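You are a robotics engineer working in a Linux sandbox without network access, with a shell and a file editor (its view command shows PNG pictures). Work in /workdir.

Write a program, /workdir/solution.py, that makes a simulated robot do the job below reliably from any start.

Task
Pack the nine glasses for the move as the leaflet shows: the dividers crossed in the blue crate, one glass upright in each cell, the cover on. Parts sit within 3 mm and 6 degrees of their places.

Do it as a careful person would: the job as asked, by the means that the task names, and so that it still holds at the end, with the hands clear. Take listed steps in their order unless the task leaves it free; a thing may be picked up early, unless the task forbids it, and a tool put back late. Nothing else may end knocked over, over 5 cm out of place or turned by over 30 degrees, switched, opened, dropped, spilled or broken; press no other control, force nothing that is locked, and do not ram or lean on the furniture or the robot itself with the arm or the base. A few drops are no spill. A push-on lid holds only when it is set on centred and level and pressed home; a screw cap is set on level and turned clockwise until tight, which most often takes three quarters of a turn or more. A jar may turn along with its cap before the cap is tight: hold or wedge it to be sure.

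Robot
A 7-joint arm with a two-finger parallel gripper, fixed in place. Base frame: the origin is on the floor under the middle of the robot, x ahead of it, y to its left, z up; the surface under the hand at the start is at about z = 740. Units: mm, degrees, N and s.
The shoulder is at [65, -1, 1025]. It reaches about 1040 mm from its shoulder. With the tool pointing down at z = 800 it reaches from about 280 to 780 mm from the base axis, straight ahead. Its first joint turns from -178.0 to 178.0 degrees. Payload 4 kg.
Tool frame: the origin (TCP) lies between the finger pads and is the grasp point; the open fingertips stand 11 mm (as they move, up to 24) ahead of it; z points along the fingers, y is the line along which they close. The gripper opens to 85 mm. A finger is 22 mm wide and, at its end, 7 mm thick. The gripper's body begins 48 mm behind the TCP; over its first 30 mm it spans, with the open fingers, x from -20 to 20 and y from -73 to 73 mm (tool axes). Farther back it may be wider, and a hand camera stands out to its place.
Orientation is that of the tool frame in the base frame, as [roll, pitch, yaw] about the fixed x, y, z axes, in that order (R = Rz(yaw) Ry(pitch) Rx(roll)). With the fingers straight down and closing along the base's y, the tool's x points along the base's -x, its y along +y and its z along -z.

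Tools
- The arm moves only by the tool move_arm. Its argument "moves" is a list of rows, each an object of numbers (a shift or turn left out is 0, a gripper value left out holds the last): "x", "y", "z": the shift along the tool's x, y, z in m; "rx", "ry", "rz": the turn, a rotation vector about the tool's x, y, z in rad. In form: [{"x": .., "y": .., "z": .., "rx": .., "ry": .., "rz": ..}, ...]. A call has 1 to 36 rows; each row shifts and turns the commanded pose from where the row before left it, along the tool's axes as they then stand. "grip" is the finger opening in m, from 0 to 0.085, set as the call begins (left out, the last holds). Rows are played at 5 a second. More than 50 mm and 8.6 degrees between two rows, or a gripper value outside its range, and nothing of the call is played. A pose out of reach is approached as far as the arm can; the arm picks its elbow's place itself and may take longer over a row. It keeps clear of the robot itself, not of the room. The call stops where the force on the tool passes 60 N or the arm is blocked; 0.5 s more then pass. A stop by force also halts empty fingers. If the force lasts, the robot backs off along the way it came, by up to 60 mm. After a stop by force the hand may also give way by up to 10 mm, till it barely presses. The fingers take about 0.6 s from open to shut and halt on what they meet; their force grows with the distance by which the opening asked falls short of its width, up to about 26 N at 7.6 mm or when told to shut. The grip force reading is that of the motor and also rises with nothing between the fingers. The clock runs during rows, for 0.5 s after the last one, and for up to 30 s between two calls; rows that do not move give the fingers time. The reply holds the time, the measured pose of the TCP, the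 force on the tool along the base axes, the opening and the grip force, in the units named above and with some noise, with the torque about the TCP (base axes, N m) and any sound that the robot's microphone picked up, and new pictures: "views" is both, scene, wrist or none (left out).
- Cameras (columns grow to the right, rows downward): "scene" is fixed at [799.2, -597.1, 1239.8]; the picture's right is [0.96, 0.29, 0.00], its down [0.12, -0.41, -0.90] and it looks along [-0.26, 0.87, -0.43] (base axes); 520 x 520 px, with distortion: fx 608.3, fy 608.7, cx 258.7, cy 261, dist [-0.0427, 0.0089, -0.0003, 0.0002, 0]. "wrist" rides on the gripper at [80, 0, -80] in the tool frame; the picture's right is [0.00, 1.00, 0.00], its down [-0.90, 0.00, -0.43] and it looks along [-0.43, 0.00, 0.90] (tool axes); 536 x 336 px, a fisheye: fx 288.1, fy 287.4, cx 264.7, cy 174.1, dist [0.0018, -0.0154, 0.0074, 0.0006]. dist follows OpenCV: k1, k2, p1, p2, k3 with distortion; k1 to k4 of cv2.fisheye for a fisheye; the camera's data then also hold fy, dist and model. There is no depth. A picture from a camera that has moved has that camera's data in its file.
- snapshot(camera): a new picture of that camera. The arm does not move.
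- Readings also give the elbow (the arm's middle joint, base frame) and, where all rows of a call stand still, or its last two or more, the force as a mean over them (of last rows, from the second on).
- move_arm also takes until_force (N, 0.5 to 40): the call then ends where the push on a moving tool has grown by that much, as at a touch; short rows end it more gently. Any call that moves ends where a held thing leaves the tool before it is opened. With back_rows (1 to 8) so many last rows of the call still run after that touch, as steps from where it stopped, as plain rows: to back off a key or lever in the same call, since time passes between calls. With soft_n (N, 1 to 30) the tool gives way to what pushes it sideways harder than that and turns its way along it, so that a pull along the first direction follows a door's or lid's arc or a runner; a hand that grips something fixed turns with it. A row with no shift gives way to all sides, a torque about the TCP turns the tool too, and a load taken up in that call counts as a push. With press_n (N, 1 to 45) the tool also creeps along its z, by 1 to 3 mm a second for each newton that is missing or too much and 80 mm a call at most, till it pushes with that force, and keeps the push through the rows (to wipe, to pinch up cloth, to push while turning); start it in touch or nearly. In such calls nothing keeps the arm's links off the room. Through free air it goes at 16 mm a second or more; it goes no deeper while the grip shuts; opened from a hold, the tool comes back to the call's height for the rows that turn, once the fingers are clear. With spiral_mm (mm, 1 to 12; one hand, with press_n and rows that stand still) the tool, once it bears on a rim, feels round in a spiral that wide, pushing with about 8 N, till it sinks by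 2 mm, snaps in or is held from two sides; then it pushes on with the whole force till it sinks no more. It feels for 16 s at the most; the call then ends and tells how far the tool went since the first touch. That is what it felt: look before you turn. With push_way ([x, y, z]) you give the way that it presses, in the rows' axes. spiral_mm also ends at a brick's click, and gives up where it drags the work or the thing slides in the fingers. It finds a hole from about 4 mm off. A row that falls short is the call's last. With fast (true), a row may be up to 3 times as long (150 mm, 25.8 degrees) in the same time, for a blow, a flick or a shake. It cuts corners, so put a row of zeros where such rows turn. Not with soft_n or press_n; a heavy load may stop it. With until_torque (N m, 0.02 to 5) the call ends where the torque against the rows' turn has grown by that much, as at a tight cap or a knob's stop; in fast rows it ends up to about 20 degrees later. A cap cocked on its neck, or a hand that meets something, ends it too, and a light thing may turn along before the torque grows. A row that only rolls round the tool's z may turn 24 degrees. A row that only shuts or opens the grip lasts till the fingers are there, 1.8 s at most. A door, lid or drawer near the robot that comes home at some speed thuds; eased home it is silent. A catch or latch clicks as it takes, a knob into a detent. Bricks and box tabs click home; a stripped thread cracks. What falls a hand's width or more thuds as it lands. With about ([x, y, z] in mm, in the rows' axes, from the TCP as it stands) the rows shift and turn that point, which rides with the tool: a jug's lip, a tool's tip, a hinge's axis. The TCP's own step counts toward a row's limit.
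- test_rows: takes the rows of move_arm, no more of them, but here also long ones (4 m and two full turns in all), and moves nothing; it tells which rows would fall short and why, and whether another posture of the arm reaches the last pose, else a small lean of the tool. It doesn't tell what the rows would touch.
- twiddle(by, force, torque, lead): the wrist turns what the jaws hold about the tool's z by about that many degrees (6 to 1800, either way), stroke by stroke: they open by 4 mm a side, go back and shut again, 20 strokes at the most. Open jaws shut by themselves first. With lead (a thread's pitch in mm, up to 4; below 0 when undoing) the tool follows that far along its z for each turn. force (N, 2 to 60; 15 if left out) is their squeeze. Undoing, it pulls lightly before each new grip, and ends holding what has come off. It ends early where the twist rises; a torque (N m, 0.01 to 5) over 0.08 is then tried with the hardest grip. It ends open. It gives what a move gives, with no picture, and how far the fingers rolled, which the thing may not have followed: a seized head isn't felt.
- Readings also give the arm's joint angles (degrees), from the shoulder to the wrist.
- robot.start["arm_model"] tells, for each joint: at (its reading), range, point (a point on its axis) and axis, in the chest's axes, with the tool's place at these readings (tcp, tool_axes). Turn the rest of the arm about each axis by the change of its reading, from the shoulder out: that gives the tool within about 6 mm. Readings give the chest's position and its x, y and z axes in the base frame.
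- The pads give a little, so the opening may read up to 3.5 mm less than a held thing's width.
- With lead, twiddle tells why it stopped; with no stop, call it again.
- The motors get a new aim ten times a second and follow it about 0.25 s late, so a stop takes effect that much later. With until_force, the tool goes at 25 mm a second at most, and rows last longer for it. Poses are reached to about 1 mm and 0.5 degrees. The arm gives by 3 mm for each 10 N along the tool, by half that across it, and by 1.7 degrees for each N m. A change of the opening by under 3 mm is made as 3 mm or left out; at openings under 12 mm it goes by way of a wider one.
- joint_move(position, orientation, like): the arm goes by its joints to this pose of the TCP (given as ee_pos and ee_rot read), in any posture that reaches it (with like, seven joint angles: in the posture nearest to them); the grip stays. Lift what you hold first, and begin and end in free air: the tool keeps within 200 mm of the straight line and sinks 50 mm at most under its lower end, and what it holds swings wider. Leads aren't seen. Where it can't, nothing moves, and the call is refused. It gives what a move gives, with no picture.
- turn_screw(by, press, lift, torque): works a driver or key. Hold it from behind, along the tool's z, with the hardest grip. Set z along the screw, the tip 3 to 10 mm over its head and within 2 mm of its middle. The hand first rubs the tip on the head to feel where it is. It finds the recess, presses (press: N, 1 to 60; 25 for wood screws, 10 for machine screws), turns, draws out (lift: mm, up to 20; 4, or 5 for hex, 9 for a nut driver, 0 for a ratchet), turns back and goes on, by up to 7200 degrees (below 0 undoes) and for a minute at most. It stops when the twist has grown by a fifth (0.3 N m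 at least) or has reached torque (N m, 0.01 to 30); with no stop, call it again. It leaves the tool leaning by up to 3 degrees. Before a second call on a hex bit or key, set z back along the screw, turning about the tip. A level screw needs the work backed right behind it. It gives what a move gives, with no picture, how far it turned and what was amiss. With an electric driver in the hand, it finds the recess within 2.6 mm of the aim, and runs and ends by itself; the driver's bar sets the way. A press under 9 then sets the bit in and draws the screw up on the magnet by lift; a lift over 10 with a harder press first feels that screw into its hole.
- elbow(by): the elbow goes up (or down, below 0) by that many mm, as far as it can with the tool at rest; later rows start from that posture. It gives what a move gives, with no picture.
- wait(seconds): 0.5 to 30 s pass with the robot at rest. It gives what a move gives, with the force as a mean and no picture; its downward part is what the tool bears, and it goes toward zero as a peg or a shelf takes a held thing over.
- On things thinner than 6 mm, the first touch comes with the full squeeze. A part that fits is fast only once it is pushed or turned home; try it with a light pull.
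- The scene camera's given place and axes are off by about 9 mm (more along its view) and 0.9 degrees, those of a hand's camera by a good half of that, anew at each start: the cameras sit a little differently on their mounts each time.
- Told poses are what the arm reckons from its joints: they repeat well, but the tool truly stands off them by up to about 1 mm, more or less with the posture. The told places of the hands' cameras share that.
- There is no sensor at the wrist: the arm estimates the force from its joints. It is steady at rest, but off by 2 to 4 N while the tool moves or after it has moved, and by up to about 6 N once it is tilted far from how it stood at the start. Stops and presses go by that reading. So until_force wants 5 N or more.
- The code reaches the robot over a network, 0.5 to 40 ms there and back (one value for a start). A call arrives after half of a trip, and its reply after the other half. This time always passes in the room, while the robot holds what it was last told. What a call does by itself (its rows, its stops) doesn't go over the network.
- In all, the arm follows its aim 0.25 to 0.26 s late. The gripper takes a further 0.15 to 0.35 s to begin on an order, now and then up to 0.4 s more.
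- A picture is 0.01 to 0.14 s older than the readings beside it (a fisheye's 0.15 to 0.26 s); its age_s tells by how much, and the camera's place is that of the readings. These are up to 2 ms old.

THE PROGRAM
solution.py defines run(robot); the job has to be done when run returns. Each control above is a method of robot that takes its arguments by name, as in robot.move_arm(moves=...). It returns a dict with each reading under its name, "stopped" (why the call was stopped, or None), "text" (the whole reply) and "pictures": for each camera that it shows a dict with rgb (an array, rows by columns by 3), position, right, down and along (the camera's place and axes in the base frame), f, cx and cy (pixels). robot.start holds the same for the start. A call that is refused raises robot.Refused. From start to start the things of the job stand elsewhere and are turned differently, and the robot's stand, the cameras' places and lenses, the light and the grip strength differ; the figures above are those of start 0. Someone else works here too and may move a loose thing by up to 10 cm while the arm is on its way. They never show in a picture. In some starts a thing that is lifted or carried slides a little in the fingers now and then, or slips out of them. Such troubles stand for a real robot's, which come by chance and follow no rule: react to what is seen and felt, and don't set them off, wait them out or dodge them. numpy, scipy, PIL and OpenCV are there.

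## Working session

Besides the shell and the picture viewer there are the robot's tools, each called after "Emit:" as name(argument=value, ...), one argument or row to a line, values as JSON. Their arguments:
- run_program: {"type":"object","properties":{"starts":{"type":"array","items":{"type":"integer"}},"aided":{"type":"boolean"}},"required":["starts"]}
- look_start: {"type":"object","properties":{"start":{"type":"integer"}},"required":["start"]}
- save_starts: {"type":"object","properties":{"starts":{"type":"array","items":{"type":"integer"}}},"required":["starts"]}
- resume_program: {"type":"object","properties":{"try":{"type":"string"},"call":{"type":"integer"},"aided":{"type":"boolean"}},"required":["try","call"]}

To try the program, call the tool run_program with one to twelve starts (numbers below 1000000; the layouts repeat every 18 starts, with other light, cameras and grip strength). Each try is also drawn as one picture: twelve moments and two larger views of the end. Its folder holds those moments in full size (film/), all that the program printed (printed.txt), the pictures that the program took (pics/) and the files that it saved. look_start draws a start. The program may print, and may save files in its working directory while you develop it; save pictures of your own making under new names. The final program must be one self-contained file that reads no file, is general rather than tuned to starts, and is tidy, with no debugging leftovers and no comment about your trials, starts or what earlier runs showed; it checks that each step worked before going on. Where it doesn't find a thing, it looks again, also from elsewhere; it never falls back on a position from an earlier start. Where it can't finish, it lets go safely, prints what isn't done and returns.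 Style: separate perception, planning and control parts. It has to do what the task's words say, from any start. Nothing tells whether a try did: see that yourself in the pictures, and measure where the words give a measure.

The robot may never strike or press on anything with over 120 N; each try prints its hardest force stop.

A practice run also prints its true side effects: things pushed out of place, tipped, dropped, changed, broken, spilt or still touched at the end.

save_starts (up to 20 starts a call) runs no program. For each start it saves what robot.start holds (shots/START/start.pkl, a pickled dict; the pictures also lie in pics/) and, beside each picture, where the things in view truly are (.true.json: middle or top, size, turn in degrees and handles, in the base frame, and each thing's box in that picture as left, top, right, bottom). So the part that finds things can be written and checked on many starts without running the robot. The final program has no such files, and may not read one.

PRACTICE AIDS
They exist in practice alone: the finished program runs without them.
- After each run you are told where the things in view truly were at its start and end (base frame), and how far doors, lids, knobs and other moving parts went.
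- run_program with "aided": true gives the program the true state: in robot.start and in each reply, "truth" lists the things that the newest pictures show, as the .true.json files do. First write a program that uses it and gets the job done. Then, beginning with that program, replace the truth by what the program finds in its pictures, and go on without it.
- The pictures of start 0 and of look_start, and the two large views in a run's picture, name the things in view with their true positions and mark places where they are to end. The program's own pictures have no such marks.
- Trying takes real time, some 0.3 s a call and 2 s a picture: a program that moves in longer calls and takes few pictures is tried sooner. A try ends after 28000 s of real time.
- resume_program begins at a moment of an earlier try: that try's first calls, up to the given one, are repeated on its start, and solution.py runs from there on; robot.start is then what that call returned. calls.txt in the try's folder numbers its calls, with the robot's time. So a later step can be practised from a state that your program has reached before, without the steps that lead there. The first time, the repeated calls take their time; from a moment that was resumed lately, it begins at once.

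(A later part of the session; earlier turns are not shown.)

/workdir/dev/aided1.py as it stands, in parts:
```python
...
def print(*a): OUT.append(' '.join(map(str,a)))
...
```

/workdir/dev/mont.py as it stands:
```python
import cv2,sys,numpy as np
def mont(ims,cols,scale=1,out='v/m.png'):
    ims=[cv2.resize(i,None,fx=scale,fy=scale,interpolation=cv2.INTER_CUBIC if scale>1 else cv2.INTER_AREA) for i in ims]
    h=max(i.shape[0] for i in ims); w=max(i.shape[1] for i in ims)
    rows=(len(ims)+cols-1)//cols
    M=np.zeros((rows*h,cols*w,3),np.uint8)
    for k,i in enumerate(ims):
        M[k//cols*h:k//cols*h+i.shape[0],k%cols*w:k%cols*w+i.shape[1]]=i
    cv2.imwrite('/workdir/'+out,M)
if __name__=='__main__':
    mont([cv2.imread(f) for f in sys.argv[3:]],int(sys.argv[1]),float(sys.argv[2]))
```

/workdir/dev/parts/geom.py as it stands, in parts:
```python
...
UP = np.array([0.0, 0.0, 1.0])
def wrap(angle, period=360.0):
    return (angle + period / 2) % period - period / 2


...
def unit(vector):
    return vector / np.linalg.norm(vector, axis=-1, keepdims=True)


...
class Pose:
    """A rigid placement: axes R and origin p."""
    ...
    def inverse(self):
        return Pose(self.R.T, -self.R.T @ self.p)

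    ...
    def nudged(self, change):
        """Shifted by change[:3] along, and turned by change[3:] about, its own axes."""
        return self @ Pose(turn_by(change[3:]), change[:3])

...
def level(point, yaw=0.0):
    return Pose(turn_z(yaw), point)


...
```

View /workdir/v/m.png

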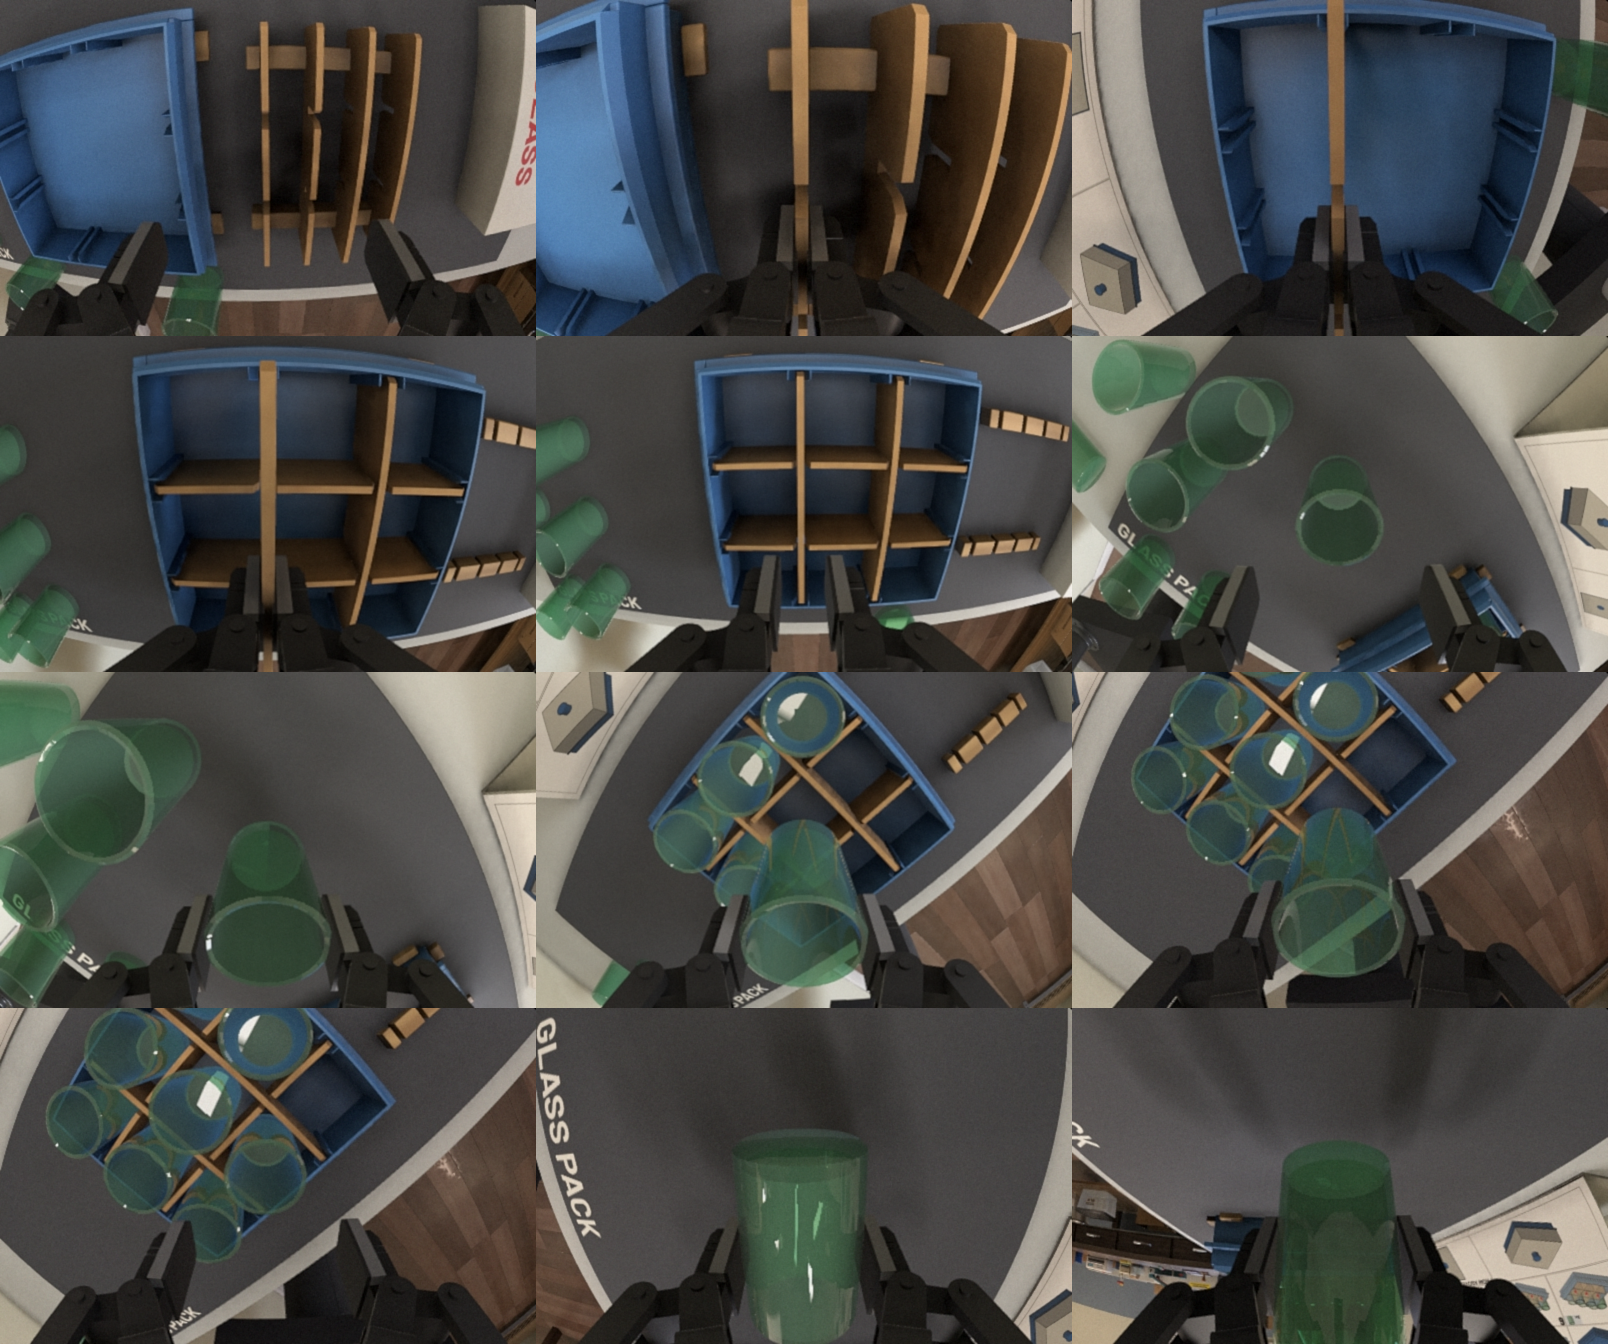

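```bash
cd /workdir; cat > dev/chan.py <<'EOF'
import cv2,sys,pickle,numpy as np
sys.path.insert(0,'dev')
from mont import mont
def wb(rgb):
    x=cv2.blur(rgb.astype(np.float32),(3,3))[::3,::3].reshape(-1,3); x=x[(x.min(1)>30)&(x.max(1)<245)]
    c=np.log(x)-np.log(x[:,1:2]); m=np.zeros(3)
    for t in (.25,.15,.1,.1): m=np.median(c[np.abs(c-m).max(1)<t],0)
    return np.exp(-m)
Ls={s:pickle.load(open(f'runs/006_start{s}/log.pkl','rb')) for s in (3,8,11,12)}
g=lambda s,t,k:[l for l in Ls[s] if l['tag']==t][k]['pic']['rgb']
ims=[]
for a in [(3,'survey',1),(8,'survey',3),(11,'survey',3),(12,'glass_hover',7),(11,'glass_hover',4),(12,'glass_done',7),(12,'lying',0),(12,'lying',1),(12,'lying_hover',0)]:
    x=g(*a).astype(np.float32); w=wb(x); print(a,w); x=cv2.GaussianBlur(x*w,(0,0),.7)
    G=x[...,1]-(x[...,0]+x[...,2])/2
    ims.append(cv2.cvtColor(np.clip(G*5+40,0,255).astype(np.uint8),cv2.COLOR_GRAY2BGR))
mont(ims,3,.9)
for s in range(18):
    d=pickle.load(open(f'shots/{s}/start.pkl','rb'))['pictures']; p=d['wrist']
    print(s,p['f'],p['cx'],p['cy'],p['rgb'].shape,np.round(wb(p['rgb']),2),np.round(wb(d['scene']['rgb']),2),d['scene']['model'])
EOF
python dev/chan.py
```

```text
(3, 'survey', 1) [1.0092411 1.        1.0314684]
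(8, 'survey', 3) [0.95302033 1.         1.1172266 ]
(11, 'survey', 3) [0.9750755 1.        1.104674 ]
(12, 'glass_hover', 7) [0.9614726 1.        1.0134908]
(11, 'glass_hover', 4) [0.97297287 1.         1.0358487 ]
(12, 'glass_done', 7) [0.96092004 1.         1.0117452 ]
(12, 'lying', 0) [0.9628914 1.        1.0847136]
(12, 'lying', 1) [0.9622456 1.        1.0924796]
(12, 'lying_hover', 0) [0.9621451 1.        1.0193236]
0 288.1 264.7 174.1 (336, 536, 3) [0.93 1.   1.14] [0.89 1.   1.2 ] radial
1 288.1 264.7 174.1 (336, 536, 3) [0.95 1.   1.06] [0.98 1.   1.1 ] radial
2 288.1 264.7 174.1 (336, 536, 3) [0.95 1.   1.09] [0.96 1.   1.2 ] radial
3 288.1 264.7 174.1 (336, 536, 3) [1.   1.   1.02] [0.99 1.   1.02] radial
4 288.1 264.7 174.1 (336, 536, 3) [0.95 1.   1.11] [0.97 1.   1.11] radial
5 288.1 264.7 174.1 (336, 536, 3) [0.89 1.   1.1 ] [0.92 1.   1.12] radial
6 288.1 264.7 174.1 (336, 536, 3) [0.96 1.   1.08] [0.99 1.   1.1 ] radial
7 288.1 264.7 174.1 (336, 536, 3) [0.96 1.   1.06] [0.96 1.   1.1 ] radial
8 288.1 264.7 174.1 (336, 536, 3) [0.94 1.   1.08] [0.92 1.   1.13] radial
9 288.1 264.7 174.1 (336, 536, 3) [0.97 1.   1.03] [0.98 1.   1.06] radial
10 288.1 264.7 174.1 (336, 536, 3) [0.95 1.   1.05] [0.97 1.   1.06] radial
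11 288.1 264.7 174.1 (336, 536, 3) [0.97 1.   1.08] [0.98 1.   1.13] radial
12 288.1 264.7 174.1 (336, 536, 3) [0.96 1.   1.05] [0.92 1.   1.15] radial
13 288.1 264.7 174.1 (336, 536, 3) [0.97 1.   1.07] [0.92 1.   1.14] radial
14 288.1 264.7 174.1 (336, 536, 3) [0.96 1.   1.04] [0.96 1.   1.04] radial
15 288.1 264.7 174.1 (336, 536, 3) [0.99 1.   1.12] [0.9  1.   1.18] radial
16 288.1 264.7 174.1 (336, 536, 3) [0.99 1.   1.03] [0.96 1.   1.07] radial
17 288.1 264.7 174.1 (336, 536, 3) [1.01 1.   1.  ] [0.98 1.   1.07] radial
```

View /workdir/v/m.png

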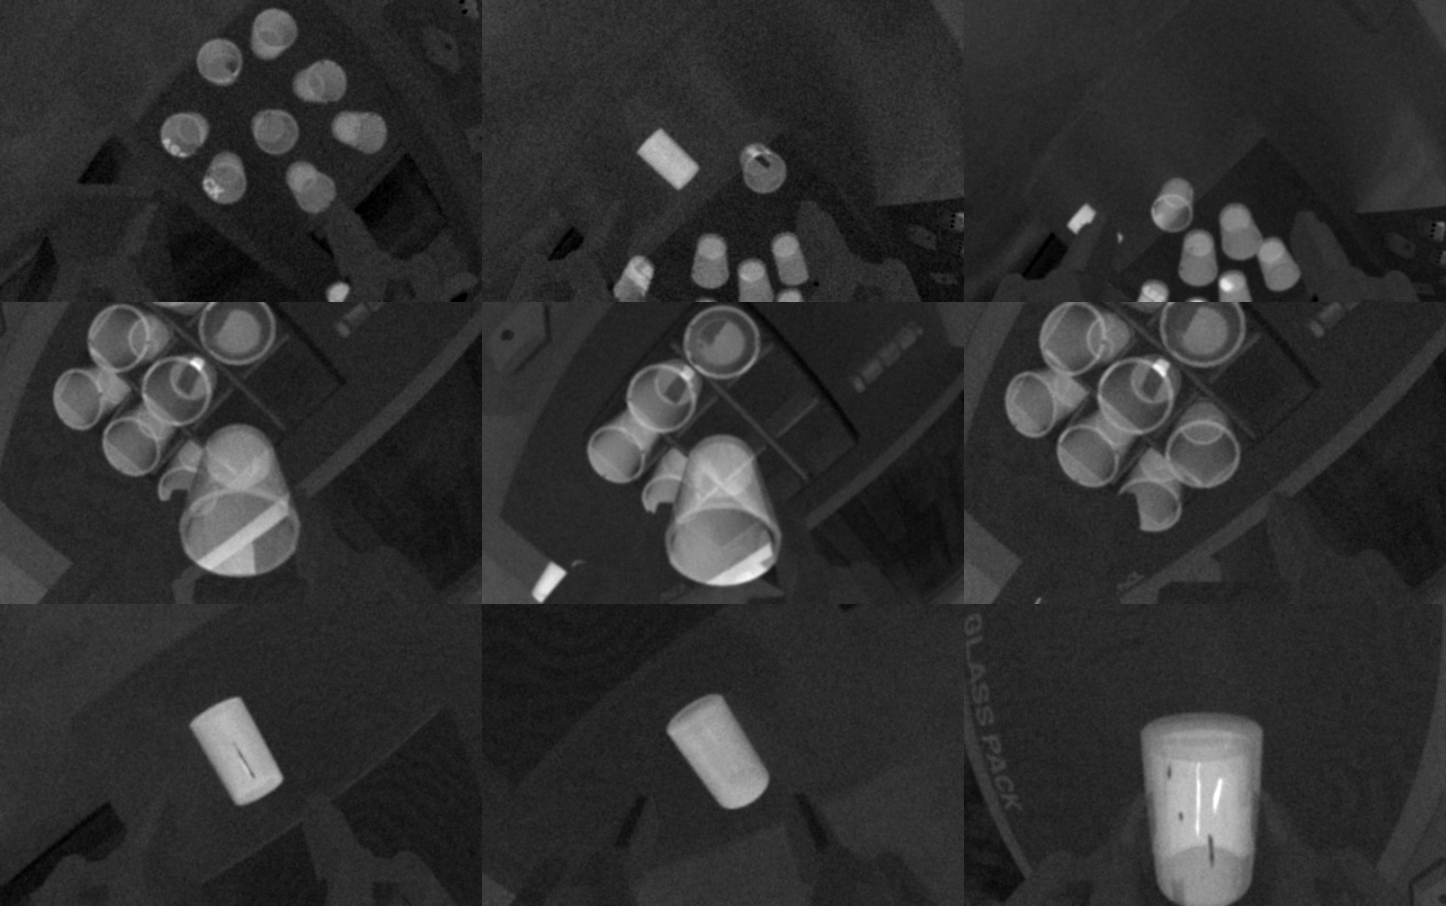

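```bash
cd /workdir; cat > dev/parts/shapes.py <<'EOF'
# --------------------------------------------------------------------------------------
# Shapes of the parts and of the hand
# --------------------------------------------------------------------------------------

class Solid:
    """A convex body given as a stack of rings, whose outline can be looked for in pictures."""

    def __init__(self, rings, spacing, seams=True):
        rings = np.array(rings, float)
        self.corners = rings.reshape(-1, 3)
        self.middle = self.corners.mean(axis=0)
        after = np.roll(rings, -1, axis=1)
        sides = unit(np.cross(after[:-1] - rings[:-1], rings[1:] - rings[:-1]))
        sides *= np.sign(np.sum(sides * (rings[:-1] - self.middle), axis=-1, keepdims=True))
        cap = np.broadcast_to(unit(rings[-1].mean(axis=0) - rings[0].mean(axis=0)), sides[:1].shape)
        faces = np.concatenate([-cap, sides, cap])
        edges = [(rings, after, faces[:-1], faces[1:])]
        if seams:
            edges.append((rings[:-1], rings[1:], sides, np.roll(sides, 1, axis=1)))
        samples = []
        for group in edges:
            for a, b, left, right in zip(*(part.reshape(-1, 3) for part in group)):
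                length = np.linalg.norm(b - a)
                count = max(1, int(round(length / spacing)))
                samples += [(a + (b - a) * (k + 0.5) / count, (b - a) / length, left, right) for k in range(count)]
        self.points, self.tangents, self.left, self.right = np.array(samples).transpose(1, 0, 2)

    def outline(self, eye):
        """Points of the outline as seen from eye, with their tangents and outward directions."""
        sight = self.points - eye
        on = np.sum(sight * self.left, axis=1) * np.sum(sight * self.right, axis=1) < 0
        outward = unit(np.cross(self.tangents[on], sight[on]))
        outward *= np.sign(np.sum(outward * (self.points[on] - self.middle), axis=1, keepdims=True))
        return self.points[on], self.tangents[on], outward


def square(half, z):
    return [(half, half, z), (-half, half, z), (-half, -half, z), (half, -half, z)]


def circle(radius, z, count=48):
    angles = np.linspace(0, 2 * np.pi, count, endpoint=False)
    return np.column_stack([radius * np.cos(angles), radius * np.sin(angles), np.full(count, float(z))])


def divider_face(y):
    """The divider's face; its slots open towards +z, where the corners are cut off."""
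    x, z, cut = DIVIDER_LENGTH / 2, DIVIDER_HEIGHT / 2, DIVIDER_CUT
    return [(x, y, -z), (x, y, z - cut), (x - cut, y, z), (cut - x, y, z), (-x, y, z - cut), (-x, y, -z)]


CRATE = Solid([square(BASE_HALF, -RIM_HEIGHT), square(LEDGE_HALF, -LEDGE_DEPTH - 3),
               square(LEDGE_HALF, -LEDGE_DEPTH), square(RIM_HALF, 0)], 4.0, seams=False)
DIVIDER = Solid([divider_face(-DIVIDER_THICKNESS / 2), divider_face(DIVIDER_THICKNESS / 2)], 1.3)
GLASS = Solid([circle(GLASS_FOOT, -GLASS_HEIGHT / 2), circle(GLASS_RADIUS, 8 - GLASS_HEIGHT / 2),
               circle(GLASS_RADIUS, GLASS_HEIGHT / 2)], 2.5)
COVER = Solid([square(COVER_HALF, -COVER_HEIGHT), square(COVER_HALF, 0)], 4.0)
KNOB = Solid([circle(KNOB_STEM, 0), circle(KNOB_RADIUS, KNOB_HEIGHT - KNOB_HEAD), circle(KNOB_RADIUS, KNOB_HEIGHT)],
             2.5, seams=False)


def fingertip(opening):
    """How far the fingertips stand ahead of the tool's origin."""
    return np.sqrt(57.15 ** 2 - (opening / 2 - 5.1) ** 2) - 32.3


def hand_boxes(opening):
    """The hand as boxes (low corner, high corner) in the tool's frame; the fingers come first."""
    half, tip = opening / 2, fingertip(opening)
    right = np.array([[(-11, half, tip - 37), (11, half + 7, tip)],
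                      [(-13.5, half, tip - 50), (13.5, half + 16, tip - 32)],
                      [(-19.5, half, tip - 62), (19.5, half + 24, tip - 41)],
                      [(-19.5, half / 2, -50), (19.5, half + 31, tip - 52)]])
    left = np.where([False, True, False], -right[:, ::-1], right)
    body = [[(-20, -half - 31, -80), (20, half + 31, -48)], [(-46, -46, -310), (46, 46, -80)],
            [(-65, -20, -105), (-20, 20, -55)], [(40, -20, -110), (100, 20, -66)],
            [(40, -48, -165), (92, 48, -130)]]
    return np.concatenate([right, left, body])
EOF
cat > dev/parts/consts.py <<'EOF'

# Sizes of the kit, in mm.
TABLE_GUESS = 740.0
BOARD_THICKNESS = 12.0
RIM_HEIGHT, RIM_HALF, BASE_HALF = 53.0, 91.0, 94.0
LEDGE_DEPTH, LEDGE_HALF = 19.0, 100.0
FLOOR_DEPTH = 48.0
CELL_PITCH = 59.0
DIVIDER_LENGTH, DIVIDER_HEIGHT, DIVIDER_THICKNESS, DIVIDER_CUT = 174.0, 50.0, 4.0, 4.0
GLASS_RADIUS, GLASS_FOOT, GLASS_HEIGHT = 24.8, 23.7, 78.0
COVER_HALF, COVER_HEIGHT = 97.0, 56.0
KNOB_RADIUS, KNOB_STEM, KNOB_HEIGHT, KNOB_HEAD = 19.0, 16.0, 28.0, 6.0


EOF
cat > dev/parts/camera.py <<'EOF'
# --------------------------------------------------------------------------------------
# Perception: pictures and the fitting of outlines
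# --------------------------------------------------------------------------------------

class View:
    """One picture, split into colour channels, with the camera and the hand as they stood."""

    def __init__(self, picture, tool, opening, mount):
        axes = np.column_stack([picture["right"], picture["down"], picture["along"]])
        self.told = Pose(Rotation.from_matrix(axes).as_matrix(), picture["position"])
        self.fisheye = picture["model"] == "fisheye"
        self.focal = np.array([picture["f"], picture["fy"]])
        self.centre = np.array([picture["cx"], picture["cy"]])
        self.dist = np.array(picture["dist"])
        self.tool, self.opening = tool, opening
        self.camera = self.told.nudged(mount) if self.fisheye else self.told
        red, green, blue = balanced(picture["rgb"]).transpose(2, 0, 1)
        self.light = (red + green + blue) / 3
        self.green = green - (red + blue) / 2
        self.blue = blue - red
        self.brown = red - blue
        self.red = red - 2 * green + blue
        self.size = np.array(red.shape[::-1])

    def share(self, channel, blur=1.0):
        """A colour channel as a share of the brightness."""
        return cv2.GaussianBlur(getattr(self, channel), (0, 0), blur) / (cv2.GaussianBlur(self.light, (0, 0), blur) + 15)

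    def project(self, points):
        q = (np.asarray(points) - self.camera.p) @ self.camera.R
        r = np.hypot(q[..., 0], q[..., 1]) + 1e-9
        return q[..., :2] * (self.bend(np.arctan2(r, q[..., 2])) / r)[..., None] * self.focal + self.centre

    def bend(self, angle):
        """Distance from the picture's centre, in focal lengths, of a ray at this angle to the axis."""
        k = self.dist
        if self.fisheye:
            s = np.minimum(angle, 1.4) ** 2
            return angle * (1 + s * (k[0] + s * (k[1] + s * (k[2] + s * k[3]))))
        r = np.tan(np.minimum(angle, 1.0))
        return r * (1 + r * r * (k[0] + r * r * k[1]))

    def rays(self, pixels):
        q = (np.asarray(pixels, float) - self.centre) / self.focal
        r = np.hypot(q[..., 0], q[..., 1]) + 1e-9
        angles = np.linspace(0, 1.4 if self.fisheye else 0.9, 600)
        angle = np.interp(r, self.bend(angles), angles)
        local = np.concatenate([q * (np.sin(angle) / r)[..., None], np.cos(angle)[..., None]], axis=-1)
        return local @ self.camera.R.T

    def on_level(self, pixels, z):
        """Where the rays through these pixels meet the height z."""
        rays = self.rays(pixels)
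        return self.camera.p + rays * ((z - self.camera.p[2]) / np.minimum(rays[..., 2:], -1e-3))

    def inside(self, pixels, margin=3):
        return np.all((pixels >= margin) & (pixels <= self.size - 1 - margin), axis=-1)

    def hidden(self, points, margin=1.0):
        """Which of these points the fingers hide."""
        to_tool = self.tool.inverse()
        eye = to_tool(self.camera.p)
        sight = to_tool(points) - eye
        sight = np.where(np.abs(sight) < 1e-6, 1e-6, sight)
        hit = np.zeros(sight.shape[:-1], bool)
        for low, high in hand_boxes(self.opening)[:9]:
            a, b = (low - margin - eye) / sight, (high + margin - eye) / sight
            near, far = np.minimum(a, b).max(axis=-1), np.maximum(a, b).min(axis=-1)
            hit |= (near < far) & (near > 0) & (near < 1)
        return hit

    def sees(self, points):
        return self.inside(self.project(points)) & ~self.hidden(points)


def balanced(rgb):
    """The picture with its grey surfaces made neutral and its exposure evened out a little."""
    rgb = np.asarray(rgb, np.float32)
    pixels = cv2.blur(rgb, (3, 3))[::3, ::3].reshape(-1, 3)
    pixels = pixels[(pixels.min(axis=1) > 20) & (pixels.max(axis=1) < 245)]
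    casts, cast = np.log(pixels / pixels[:, 1:2]), np.zeros(3, np.float32)
    for tolerance in (0.25, 0.15, 0.1, 0.1):
        grey = casts[np.abs(casts - cast).max(axis=1) < tolerance]
        if len(grey) > 200:
            cast = np.median(grey, axis=0)
    return rgb * np.exp(-cast)


def sample(image, pixels):
    return ndimage.map_coordinates(image, [pixels[..., 1], pixels[..., 0]], order=1, mode="nearest")


# For each channel: the least fall across a part's outline that counts as an edge, per pixel.
LEAST_FALL = {"blue": 4.0, "brown": 4.0, "green": 1.3, "light": 2.5}


class Edges:
    """The places in one view where the outline of a part was found near where it was expected."""

    def __init__(self, view, solid, channel, pose, reach):
        points, tangents, outward = solid.outline(pose.inverse()(view.camera.p))
        seen = view.sees(pose(points))
        points, tangents, outward = points[seen], tangents[seen], outward[seen]
        pixels = view.project(pose(points))
        along = unit(view.project(pose(points + 0.1 * tangents)) - pixels)
        across = along[:, ::-1] * [1, -1]
        across *= np.sign(np.sum(across * (view.project(pose(points + 0.1 * outward)) - pixels), axis=1, keepdims=True))
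        steps = np.arange(-reach - 3, reach + 3.01, 0.5)
        lines = pixels[:, None] + steps[:, None] * across[:, None]
        profile = sum(sample(getattr(view, channel), lines + side * along[:, None]) for side in (-1, 0, 1)) / 3
        fall = -2 * ndimage.gaussian_filter1d(profile, 1.8, axis=1, order=1, mode="nearest")
        if channel == "light":
            fall = np.abs(fall)
        peaks = (fall >= np.roll(fall, 1, axis=1)) & (fall > np.roll(fall, -1, axis=1)) & (np.abs(steps) <= reach)
        peaks &= (fall > LEAST_FALL[channel]) & view.inside(lines, 2)
        if channel in ("blue", "brown"):
            peaks &= np.roll(profile, 4, axis=1) > 2 * LEAST_FALL[channel]
            peaks &= np.roll(profile, -5, axis=1) < 0.5 * np.roll(profile, 4, axis=1)
        found = peaks.any(axis=1)
        best = np.argmax(peaks * fall * np.exp(-0.5 * (steps / reach) ** 2), axis=1)[found]
        before, at, after = (fall[found][np.arange(len(best)), best + k] for k in (-1, 0, 1))
        offset = steps[best] + 0.25 * (before - after) / (before - 2 * at + after - 1e-9)
        self.view, self.expected = view, len(points)
        self.points, self.across = points[found], across[found]
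        self.pixels = pixels[found] + offset[:, None] * self.across

    def misses(self, pose):
        return np.sum((self.view.project(pose(self.points)) - self.pixels) * self.across, axis=1)


class Fit:
    """Moves a part from a guess until its outline lies on the edges in the views.

    slack tells how far the guess may be off, along and about the part's own axes (mm, degrees; 0 fixes it).
    match is the share of the visible outline that ends on an edge.
    """

    def __init__(self, views, parts, guess, slack, reaches=(8, 4, 2)):
        slack = np.asarray(slack, float)
        free = np.eye(6)[slack > 0] * slack

        def errors(values):
            pose = guess.nudged(values @ free)
            misses = np.concatenate([edge.misses(pose) for edge in edges]) / scale
            return np.r_[np.sign(misses) * np.sqrt(np.log1p(misses ** 2)) * scale, values]

        values, self.pose = np.zeros(len(free)), guess
        for reach in reaches:
            edges = [Edges(view, solid, channel, self.pose, reach) for view in views for solid, channel in parts]
            scale = max(0.5, reach / 4)
            values = least_squares(errors, values, max_nfev=12, x_scale="jac").x
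            self.pose = guess.nudged(values @ free)
        self.edges = edges
        self.count = sum(int(np.sum(np.abs(edge.misses(self.pose)) < 1.2)) for edge in edges)
        self.match = self.count / max(sum(edge.expected for edge in edges), 20)
EOF
cat > dev/parts/crate.py <<'EOF'
# --------------------------------------------------------------------------------------
# Perception: the crate, which also serves to calibrate the hand's camera
# --------------------------------------------------------------------------------------

def patches(mask, least):
    """The pixels of each connected patch of a mask, the largest first."""
    count, labels, stats, _ = cv2.connectedComponentsWithStats(mask.astype(np.uint8))
    order = [k for k in 1 + np.argsort(-stats[1:, cv2.CC_STAT_AREA]) if stats[k, cv2.CC_STAT_AREA] >= least]
    return [np.argwhere(labels == k)[:, ::-1] for k in order]


def spot_crate(view, rim):
    """Roughly where the largest blue thing in a view stands."""
    blue = patches(view.share("blue") > 0.4, 400)
    return view.on_level(blue[0], rim - 20).mean(axis=0) + 20 * UP if blue else None


def find_crate(view, rim):
    """The middle of the crate's rim and its turn, in a view from above."""
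    for pixels in patches(view.share("blue") > 0.3, 2000)[:2]:
        middle, sides, angle = cv2.minAreaRect(view.on_level(pixels, rim - 10)[:, :2].astype(np.float32))
        if 160 < min(sides) and max(sides) < 240:
            fit = Fit([view], [(CRATE, "blue")], level([*middle, rim], angle), (20, 20, 15, 0, 0, 10), (14, 8, 4, 2))
            if fit.match > 0.5:
                return fit.pose
    return None


def calibrate(views, crate):
    """The camera's true seat on the hand and the crate's pose, from views of it all round."""
    slack = np.array([6, 6, 6, 0.6, 0.6, 0.6, 30, 30, 5, 10, 0.4])

    def place(values):
        values = values * slack
        for view in views:
            view.camera = view.told.nudged(values[:6])
        return values[:6], crate @ level(values[6:9], values[9]), values[10]

    def errors(values):
        _, pose, swell = place(values)
        misses = (np.concatenate([edge.misses(pose) for edge in edges]) + swell) / scale
        return np.r_[np.sign(misses) * np.sqrt(np.log1p(misses ** 2)) * scale, values]

    values = np.zeros(len(slack))
    for reach in (22, 12, 6, 3, 2):
        pose = place(values)[1]
        edges = [Edges(view, CRATE, "blue", pose, reach) for view in views]
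        scale = max(0.5, reach / 4)
        values = least_squares(errors, values, max_nfev=15, x_scale="jac").x
    mount, pose, swell = place(values)
    matches = [np.sum(np.abs(edge.misses(pose) + swell) < 1.0) / max(edge.expected, 20) for edge in edges]
    return mount, pose, np.array(matches)
EOF
cat > dev/lib.py <<'EOF'
import sys,pickle,glob,os
sys.path.insert(0,'/workdir/dev')
from mont import mont
ORDER=[p for p in 'head consts geom shapes camera crate dividers glasses cover plan control job'.split() if os.path.exists(f'/workdir/dev/parts/{p}.py')]
SRC='\n\n'.join(open(f'/workdir/dev/parts/{p}.py').read().strip('\n')+'\n' for p in ORDER)
exec(compile(SRC,'/workdir/dev/_all.py','exec')); open('/workdir/dev/_all.py','w').write(SRC)
np.set_printoptions(precision=2,suppress=True,linewidth=170)
def load(run): return pickle.load(open(f'/workdir/runs/{run}/log.pkl','rb'))
def mk(l,mount=np.zeros(6)):
    v=View(l['pic'],Pose(l['R'],l['p']),l['opening'],mount); v.rgb=l['pic']['rgb']; v.l=l; return v
def draw(v,items=(),fit=None,S=2,crop=None):
    im=cv2.resize(np.ascontiguousarray(v.rgb[...,::-1]),None,fx=S,fy=S,interpolation=cv2.INTER_CUBIC)
    P=lambda q:(int(round((q[0]+.5)*S-.5)),int(round((q[1]+.5)*S-.5)))
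    for solid,pose in items:
        pts=pose(solid.outline(pose.inverse()(v.camera.p))[0])
        for q,h in zip(v.project(pts),v.hidden(pts)):
            if np.abs(q).max()<2000: cv2.circle(im,P(q),1 if S>1 else 0,(255,0,255) if h else (0,255,255),-1)
    if fit is not None:
        for e in fit:
            if e.view is v:
                for q in e.pixels: cv2.circle(im,P(q),1 if S>1 else 0,(0,0,255),-1)
    if crop: im=im[crop[1]*S:crop[3]*S,crop[0]*S:crop[2]*S]
    return im
RUNS=['005_start2','006_start3','006_start8','006_start11','006_start12']
EOF
cat > dev/t_cal.py <<'EOF'
from lib import *
import time
cal={}
for r in RUNS:
    L=load(r); vs=[mk(l) for l in L if l['tag']=='crate']
    t=time.time(); c=find_crate(vs[0],805); m,p,q=calibrate(vs,c)
    print(r,m,p.p,round(wrap(p.yaw+45,90),2),q,round(time.time()-t,1))
    p=level(p.p,-45+wrap(p.yaw+45,90)); cal[r]=(m,p.R,p.p)
    for v in vs:
        f=Fit([v],[(CRATE,'blue')],p,(5,5,5,0,0,3),(3,2)); print('    ',(p.inverse()@f.pose).p,round(f.pose.yaw-p.yaw,2),round(np.median(abs(f.edges[0].misses(f.pose))),2),end='')
    print()
pickle.dump(cal,open('/workdir/dev/cal.pkl','wb'))
EOF
cd dev; python t_cal.py
```

```text
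005_start2 [ 0.03  1.24  2.12 -0.07  0.1  -0.12] [510.14 205.6  805.68] 0.21 [0.98 1.   1.   0.96 0.99 0.99 1.  ] 0.5
     [-0.08  0.25 -2.89] 0.0 0.17     [ 0.06 -0.01 -0.56] 0.01 0.07     [ 0.11 -0.12 -0.58] -0.03 0.07     [-0.23 -0.04 -0.05] 0.01 0.2     [-0.19  0.05 -0.62] 0.03 0.08     [-0.16 -0.3  -0.67] -0.02 0.26     [ 0.01  0.01 -0.75] 0.01 0.08
006_start3 [ -4.77  -3.18 -11.47  -0.81   0.48   0.24] [544.77 168.13 804.13] 0.6 [0.72 0.99 1.   0.55 0.99 1.   1.  ] 0.9
     [ 1.22 -0.49 -5.66] -0.01 0.25     [ 0.16  0.05 -1.71] -0.04 0.09     [ 0.02 -0.26 -0.18] 0.01 0.13     [0.13 0.84 0.78] 0.02 0.19     [-0.58  0.34 -1.46] -0.01 0.11     [-0.34 -0.34 -1.19] -0.02 0.18     [ 0.04 -0.17 -1.61] 0.05 0.12
006_start8 [ 3.06 -1.78 -9.26 -0.82 -0.08 -0.34] [508.79 204.2  803.74] 0.34 [0.75 0.99 1.   1.   1.   0.98 0.99] 1.0
     [ 0.53 -0.23 -5.31] 0.06 0.28     [ 0.01 -0.06 -1.03] 0.01 0.1     [ 0.01 -0.13 -0.37] 0.04 0.1     [0.27 0.12 0.02] 0.01 0.16     [-0.16  0.12 -0.97] 0.0 0.1     [-0.2  -0.63 -0.52] 0.04 0.18     [ 0.17  0.2  -1.47] 0.01 0.09
006_start11 [-0.39 -2.9  -0.02  0.13 -0.05  0.21] [580.31 275.18 804.82] 0.12 [0.89 1.   1.   0.87 1.   0.91 1.  ] 0.6
     [ 0.08 -0.16 -5.31] 0.04 0.22     [ 0.06  0.05 -1.33] 0.01 0.09     [ 0.22 -0.25 -0.85] -0.02 0.08     [-0.15 -0.04 -1.07] 0.02 0.19     [-0.46  0.11 -2.16] 0.04 0.19     [-0.46 -0.36 -1.92] -0.04 0.24     [ 0.   -0.07 -1.39] -0.01 0.09
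006_start12 [-0.38  3.19  2.   -0.03  0.04  0.55] [544.65 170.15 805.76] 0.22 [0.99 1.   0.99 1.   0.99 0.99 1.  ] 0.6
     [-0.1   0.31 -3.48] 0.03 0.13     [-0.3  -0.17 -1.3 ] -0.05 0.08     [ 0.49 -0.18 -1.11] -0.01 0.1     [ 0.26 -0.15 -0.36] 0.03 0.16     [-0.5   0.09 -1.46] -0.01 0.09     [-0.19 -0.3  -0.88] 0.02 0.08     [ 0.1   0.2  -1.03] -0.01 0.07
```

```bash
cd /workdir/dev; cat > t_dims.py <<'EOF'
from lib import *
import lib
cal=pickle.load(open('cal.pkl','rb'))
for FREE in (0,1):
  D=[]
  for r in RUNS:
    L=load(r); m,R,p=cal[r]; ls=[l for l in L if l['tag'] in('crate','rack')]+[[l for l in L if l['tag']==t][0] for t in ('survey','div_over','div_hover')]
    vs=[mk(l,m) for l in ls]
    for v in vs: v.f0=v.focal.copy(); v.c0=v.centre.copy()
    D.append((vs,Pose(R,p),m))
  def mod(P,d):
    P=P.copy(); z=P[:,2].copy(); a=np.abs(P[:,:2]); side=(a>=a.max(1,keepdims=True)-1e-6)
    dw=np.where(z>-1,d[0],np.where(z>-30,d[1],d[4])); P[:,:2]+=side*np.sign(P[:,:2])*dw[:,None]
    P[:,2]+=np.where(z>-1,0,np.where(z>-20,d[2],np.where(z>-30,d[3],0))); return P
  E=[[Edges(v,CRATE,'blue',p,3) for v in vs] for vs,p,m in D]
  def res(x,sep=False):
    o=[]
    for k,(vs,p,m) in enumerate(D):
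        y=x[5+14*k:19+14*k]; pose=p@level(y[6:9],y[9])
        for e in E[k]:
            v=e.view; v.camera=v.told.nudged(m+y[:6]); v.focal=v.f0*(1+FREE*y[11]/100); v.centre=v.c0+FREE*y[12:14]
            o.append(((v.project(pose(mod(e.points,x)))-e.pixels)*e.across).sum(1)+y[10])
    return o if sep else np.r_[np.concatenate(o),x*.03]
  f=least_squares(res,np.zeros(5+14*5),loss='cauchy',f_scale=.4,max_nfev=15)
  print('dims',f.x[:5],f.cost,np.median(abs(f.fun)))
  for k,(vs,p,m) in enumerate(D):
    y=f.x[5+14*k:19+14*k]; print(RUNS[k],m+y[:6],p(y[6:9]),round(p.yaw+y[9],2),y[10:])
EOF
python t_dims.py
```

```text
dims [-0.05 -0.07 -0.95 -9.42 -0.18] 413.5555375224396 0.22129088596180568
005_start2 [ 0.29  0.68  2.98 -0.18  0.06 -0.  ] [510.12 205.64 805.74] -44.93 [-0.47 -0.   -0.   -0.  ]
006_start3 [ -4.76  -3.02 -11.78  -0.79   0.45   0.82] [544.79 168.07 804.6 ] -44.98 [-0.32 -0.    0.    0.  ]
006_start8 [ 3.96 -2.21 -8.42 -0.91 -0.27 -0.11] [508.72 204.28 804.05] -44.89 [-0.54  0.    0.   -0.  ]
006_start11 [-0.29 -2.89 -0.15  0.13 -0.05  0.29] [580.32 275.28 804.82] -44.97 [-0.32  0.    0.    0.  ]
006_start12 [ 0.03  2.56  2.82 -0.15 -0.07  0.73] [544.61 170.18 805.25] -44.97 [-0.45  0.    0.    0.  ]
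dims [ 0.47  0.45 -1.04 -9.82  0.23] 397.05658616626977 0.21893353262934256
005_start2 [ 0.61  0.8   1.13 -0.13 -0.48 -0.04] [510.13 205.64 805.7 ] -44.91 [-0.96  0.68 -2.33 -0.07]
006_start3 [ -4.58  -2.96 -13.07  -0.93   0.28   0.79] [544.76 168.07 804.66] -44.97 [-0.79  0.42 -0.63  0.8 ]
006_start8 [ 4.08 -2.21 -9.54 -0.97 -0.36 -0.13] [508.71 204.28 804.15] -44.89 [-0.97  0.33 -0.3   0.32]
006_start11 [-0.45 -2.46 -0.8  -0.19 -0.19  0.26] [580.33 275.32 805.21] -44.95 [-0.73  0.05 -0.84  1.95]
006_start12 [-0.08  2.53  1.86 -0.18 -0.65  0.73] [544.62 170.19 805.3 ] -44.99 [-0.9   0.3  -2.99  0.15]
```

```bash
cd /workdir/dev; sed -i 's/LEDGE_DEPTH, LEDGE_HALF = 19.0, 100.0/LEDGE_DEPTH, LEDGE_HALF = 20.0, 100.0/' parts/consts.py; sed -i 's/    for reach in (22, 12, 6, 3, 2):/    for reach in (22, 12, 6, 3, 2):/' parts/crate.py; sed -i "s/if l\['tag'\]=='crate'\]/if l['tag'] in ('crate','rack')]/; /^    for v in vs:/,/^    print()/d" t_cal.py; python t_cal.py; cat > t_div.py <<'EOF'
from lib import *
cal=pickle.load(open('cal.pkl','rb')); ims=[]
for r in RUNS:
    L=load(r); m,R,p=cal[r]; C=Pose(R,p); print(r)
    for tag in ('div_gripped','div_hover'):
      for k,l in enumerate([l for l in L if l['tag']==tag]):
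        if k>=2 and r in RUNS[1:3]: continue
        v=mk(l,m); g=v.tool@Pose(np.diag([1.,-1,-1]) if k<2 else np.eye(3),[0,0,17])
        f=Fit([v],[(DIVIDER,'brown')],g,(3,1,3,0,3,1),(8,4,2)); h=v.tool.inverse()@f.pose
        s=f'  {tag} {k} p {h.p} tilt {np.degrees(np.arcsin(h.R[2,0])):.2f} yaw {h.yaw:.2f} match {f.match:.2f}'
        if tag=='div_hover':
            c=Fit([v],[(CRATE,'blue')],C,(2,2,0,0,0,1),(4,2)); s+=f' crate {(C.inverse()@c.pose).p[:2]} {c.pose.yaw-C.yaw:.2f} {c.match:.2f} div in crate {c.pose.inverse()(f.pose.p)}'
            if k==0: ims.append(draw(v,[],None,6,(225,0,305,70)))
        print(s)
mont(ims,3,1)
EOF
python t_div.py
```

```text
005_start2 [ 0.01  0.81  3.05 -0.13  0.11 -0.07] [510.15 205.64 805.19] 0.16 [1.   1.   1.   0.96 0.99 1.   1.   0.96 0.96] 1.0
006_start3 [ -4.35  -2.66 -11.34  -0.72   0.37   0.85] [544.83 168.08 804.66] -0.0 [0.78 0.99 1.   0.82 0.94 1.   1.   0.9  0.92] 1.0
006_start8 [ 3.85 -1.37 -8.76 -0.74 -0.25 -0.19] [508.8  204.25 803.91] 0.18 [0.79 1.   1.   0.99 1.   0.98 1.   0.86 0.98] 1.0
006_start11 [-0.39 -2.74  0.08  0.16 -0.05  0.28] [580.32 275.24 804.69] 0.05 [0.86 1.   1.   0.96 1.   0.96 1.   1.   0.8 ] 0.7
006_start12 [-0.03  2.78  2.61 -0.09 -0.04  0.69] [544.65 170.21 805.2 ] 0.08 [1.   1.   1.   1.   0.99 0.99 1.   0.99 0.97] 1.0
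005_start2
  div_gripped 0 p [-0.72  0.2  16.17] tilt -0.33 yaw -0.14 match 0.86
  div_gripped 1 p [-0.49  0.09 16.71] tilt -1.29 yaw -0.19 match 0.84
  div_gripped 2 p [-0.    0.16 15.15] tilt -0.20 yaw -0.07 match 0.86
  div_gripped 3 p [ 0.01  0.24 15.02] tilt 0.03 yaw -0.07 match 0.88
  div_hover 0 p [-0.22 -0.73 16.81] tilt 0.35 yaw -0.16 match 0.97 crate [-0.48 -0.33] -0.08 0.86 div in crate [ 0.21 30.8  34.91]
  div_hover 1 p [ 0.19 -0.51 16.89] tilt 0.29 yaw -0.15 match 0.96 crate [-0.67  0.13] 0.07 0.91 div in crate [  1.03 -29.31  34.52]
  div_hover 2 p [ 0.04  0.07 15.26] tilt 1.02 yaw -0.15 match 0.96 crate [-0.39 -0.13] 0.06 0.81 div in crate [30.56  0.11 36.26]
  div_hover 3 p [ 0.04  0.35 14.81] tilt 0.91 yaw -0.11 match 0.96 crate [ 0.21 -0.06] 0.02 0.99 div in crate [-29.62   0.92  36.6 ]
006_start3
  div_gripped 0 p [ 0.42  1.73 25.5 ] tilt 0.25 yaw -0.19 match 0.63
  div_gripped 1 p [ 0.73  1.23 24.24] tilt -0.50 yaw -0.11 match 0.59
  div_hover 0 p [ 0.82  0.54 16.61] tilt 1.15 yaw 0.30 match 0.98 crate [-1.05 -0.66] -0.00 0.68 div in crate [ 2.51 29.62 35.64]
  div_hover 1 p [ 1.33  0.75 17.93] tilt 0.86 yaw 0.26 match 0.96 crate [-0.44  0.27] -0.01 0.99 div in crate [  1.91 -30.45  34.21]
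006_start8
  div_gripped 0 p [ 0.63  0.14 25.05] tilt 0.49 yaw 0.20 match 0.95
  div_gripped 1 p [ 0.73 -0.01 23.33] tilt 1.76 yaw 0.05 match 0.89
  div_hover 0 p [ 0.76  1.09 20.52] tilt 0.89 yaw -0.24 match 0.97 crate [-0.62 -0.46] -0.03 0.99 div in crate [ 2.08 29.04 33.17]
  div_hover 1 p [ 1.49  1.14 20.11] tilt 1.66 yaw -0.23 match 0.97 crate [-0.88  0.4 ] -0.01 0.92 div in crate [  3.48 -30.71  33.09]
006_start11
  div_gripped 0 p [ 0.37  0.73 16.38] tilt -0.45 yaw 0.10 match 0.96
  div_gripped 1 p [-0.45  0.72 17.05] tilt -0.45 yaw 0.08 match 0.97
  div_gripped 2 p [-0.5   0.59 15.99] tilt 0.09 yaw -0.05 match 0.99
  div_gripped 3 p [-1.33  0.61 16.75] tilt -0.27 yaw 0.09 match 0.92
  div_hover 0 p [ 0.08 -0.42 16.94] tilt -0.59 yaw 0.06 match 0.98 crate [-0.99 -0.06] -0.00 0.99 div in crate [ 1.91 29.64 35.58]
  div_hover 1 p [-0.7  -0.25 17.62] tilt -0.56 yaw -0.01 match 0.99 crate [-0.49  0.11] -0.07 0.90 div in crate [ -0.   -29.64  34.4 ]
  div_hover 2 p [-0.78  0.4  16.29] tilt 0.12 yaw 0.02 match 0.96 crate [ 0.19 -0.69] -0.09 1.00 div in crate [30.52 -0.64 35.43]
  div_hover 3 p [-1.82  0.5  16.49] tilt 0.47 yaw 0.01 match 0.96 crate [ 0.33 -0.6 ] -0.07 1.00 div in crate [-28.49  -1.14  35.03]
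006_start12
  div_gripped 0 p [-0.05 -0.61 17.56] tilt -0.20 yaw -0.03 match 0.88
  div_gripped 1 p [-0.27 -0.45 18.14] tilt 0.09 yaw -0.07 match 0.88
  div_gripped 2 p [-0.   -0.5  16.94] tilt 0.07 yaw -0.02 match 0.90
  div_gripped 3 p [-0.   -0.36 16.55] tilt -0.02 yaw -0.07 match 0.89
  div_hover 0 p [-0.15 -0.22 17.64] tilt 0.20 yaw -0.06 match 0.97 crate [ 0.12 -0.66] -0.03 1.00 div in crate [-0.01 29.27 34.17]
  div_hover 1 p [-0.18 -0.51 19.39] tilt 1.46 yaw -0.03 match 0.99 crate [-0.41  0.19] 0.15 0.73 div in crate [  0.54 -29.5   32.62]
  div_hover 2 p [-0.   -0.61 16.68] tilt 0.80 yaw -0.09 match 0.98 crate [-0.09 -0.07] 0.18 0.89 div in crate [29.36 -0.9  34.43]
  div_hover 3 p [ 0.   -0.55 16.7 ] tilt 0.68 yaw -0.02 match 0.97 crate [0.32 0.12] 0.01 0.85 div in crate [-30.09  -0.17  34.61]
```

View /workdir/v/m.png

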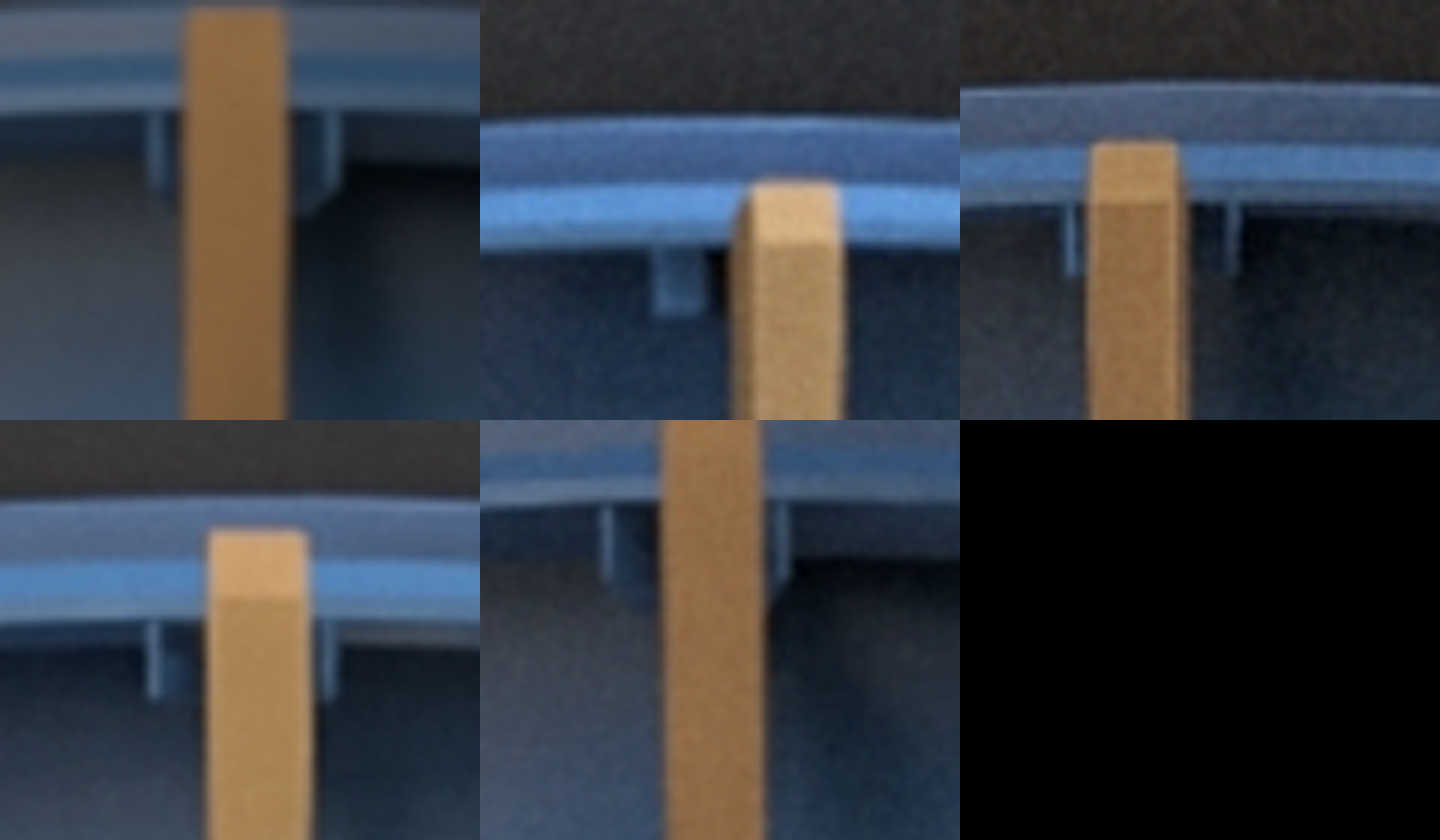

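```bash
cd /workdir/dev; sed -i 's/for FREE in (0,1):/for FREE in (0,):/; s/.sum(1)+y\[10\])/.sum(1))/; s/for t in (.survey.,.div_over.,.div_hover.)\]/for t in ("survey","div_over")]+[l for l in L if l["tag"]=="div_hover"][:1]/' t_dims.py; sed -i 's/np.where(z>-20,d\[2\],np.where(z>-30,d\[3\],0))/np.where(z>-21,d[2],np.where(z>-30,d[3],0))/' t_dims.py; python t_dims.py; python - <<'EOF'
from lib import *
for r in RUNS[:2]:
    L=load(r); X=[]
    for l in L:
        v=mk(l); h=v.tool.inverse()@v.told; X.append(np.r_[h.p,Rotation.from_matrix(h.R).as_rotvec()*57.3])
    X=np.array(X); print(np.median(X,0),X.std(0),np.abs(X-np.median(X,0)).max(0))
for s in range(6):
    d=pickle.load(open(f'/workdir/shots/{s}/start.pkl','rb')); T=Pose(Rotation.from_euler('xyz',d['ee_rot'],degrees=True).as_matrix(),d['ee_pos'])
    v=View(d['pictures']['wrist'],T,85,np.zeros(6)); h=T.inverse()@v.told; print(h.p,Rotation.from_matrix(h.R).as_rotvec()*57.3)
EOF
```

```text
dims [-0.14 -0.23 -0.74 -4.75 -0.78] 398.7116809318499 0.21403722268287734
005_start2 [ 0.19  0.72  2.98 -0.16  0.07  0.02] [510.12 205.72 804.99] -44.94 [ 0. -0. -0.  0.]
006_start3 [ -4.22  -2.9  -11.64  -0.78   0.35   0.84] [544.76 168.14 804.45] -45.01 [-0. -0. -0.  0.]
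006_start8 [ 4.03 -2.16 -8.49 -0.9  -0.3  -0.13] [508.61 204.32 803.49] -44.89 [-0. -0.  0.  0.]
006_start11 [-0.42 -3.08 -0.    0.1  -0.03  0.29] [580.33 275.31 804.31] -44.97 [ 0. -0. -0. -0.]
006_start12 [-0.01  2.29  3.01 -0.19 -0.07  0.73] [544.59 170.19 804.49] -44.98 [0. 0. 0. 0.]
[ 77.29   0.09 -79.77 -19.92 -19.95  88.33] [269.71 324.83 158.73  30.79  28.3   27.26] [1090.04 1018.52  866.3    98.74  122.13  128.9 ]
[ 76.62   0.64 -79.33 -20.07 -20.    88.31] [122.22 309.06  99.74  28.18   4.86  36.26] [413.8  954.78 330.77  81.41  30.11 112.51]
[ 79.5   0.  -78.2] [-20.01 -20.01  88.44]
[ 76.5   0.4 -79.7] [-19.96 -20.01  88.41]
[ 76.36   0.4  -79.73] [-20.09 -19.93  88.38]
[ 76.96  -0.64 -79.23] [-19.87 -19.95  88.31]
[ 76.6   0.5 -79.9] [-20.02 -19.98  88.47]
[ 76.8   0.6 -80. ] [-20.03 -20.03  88.35]
```

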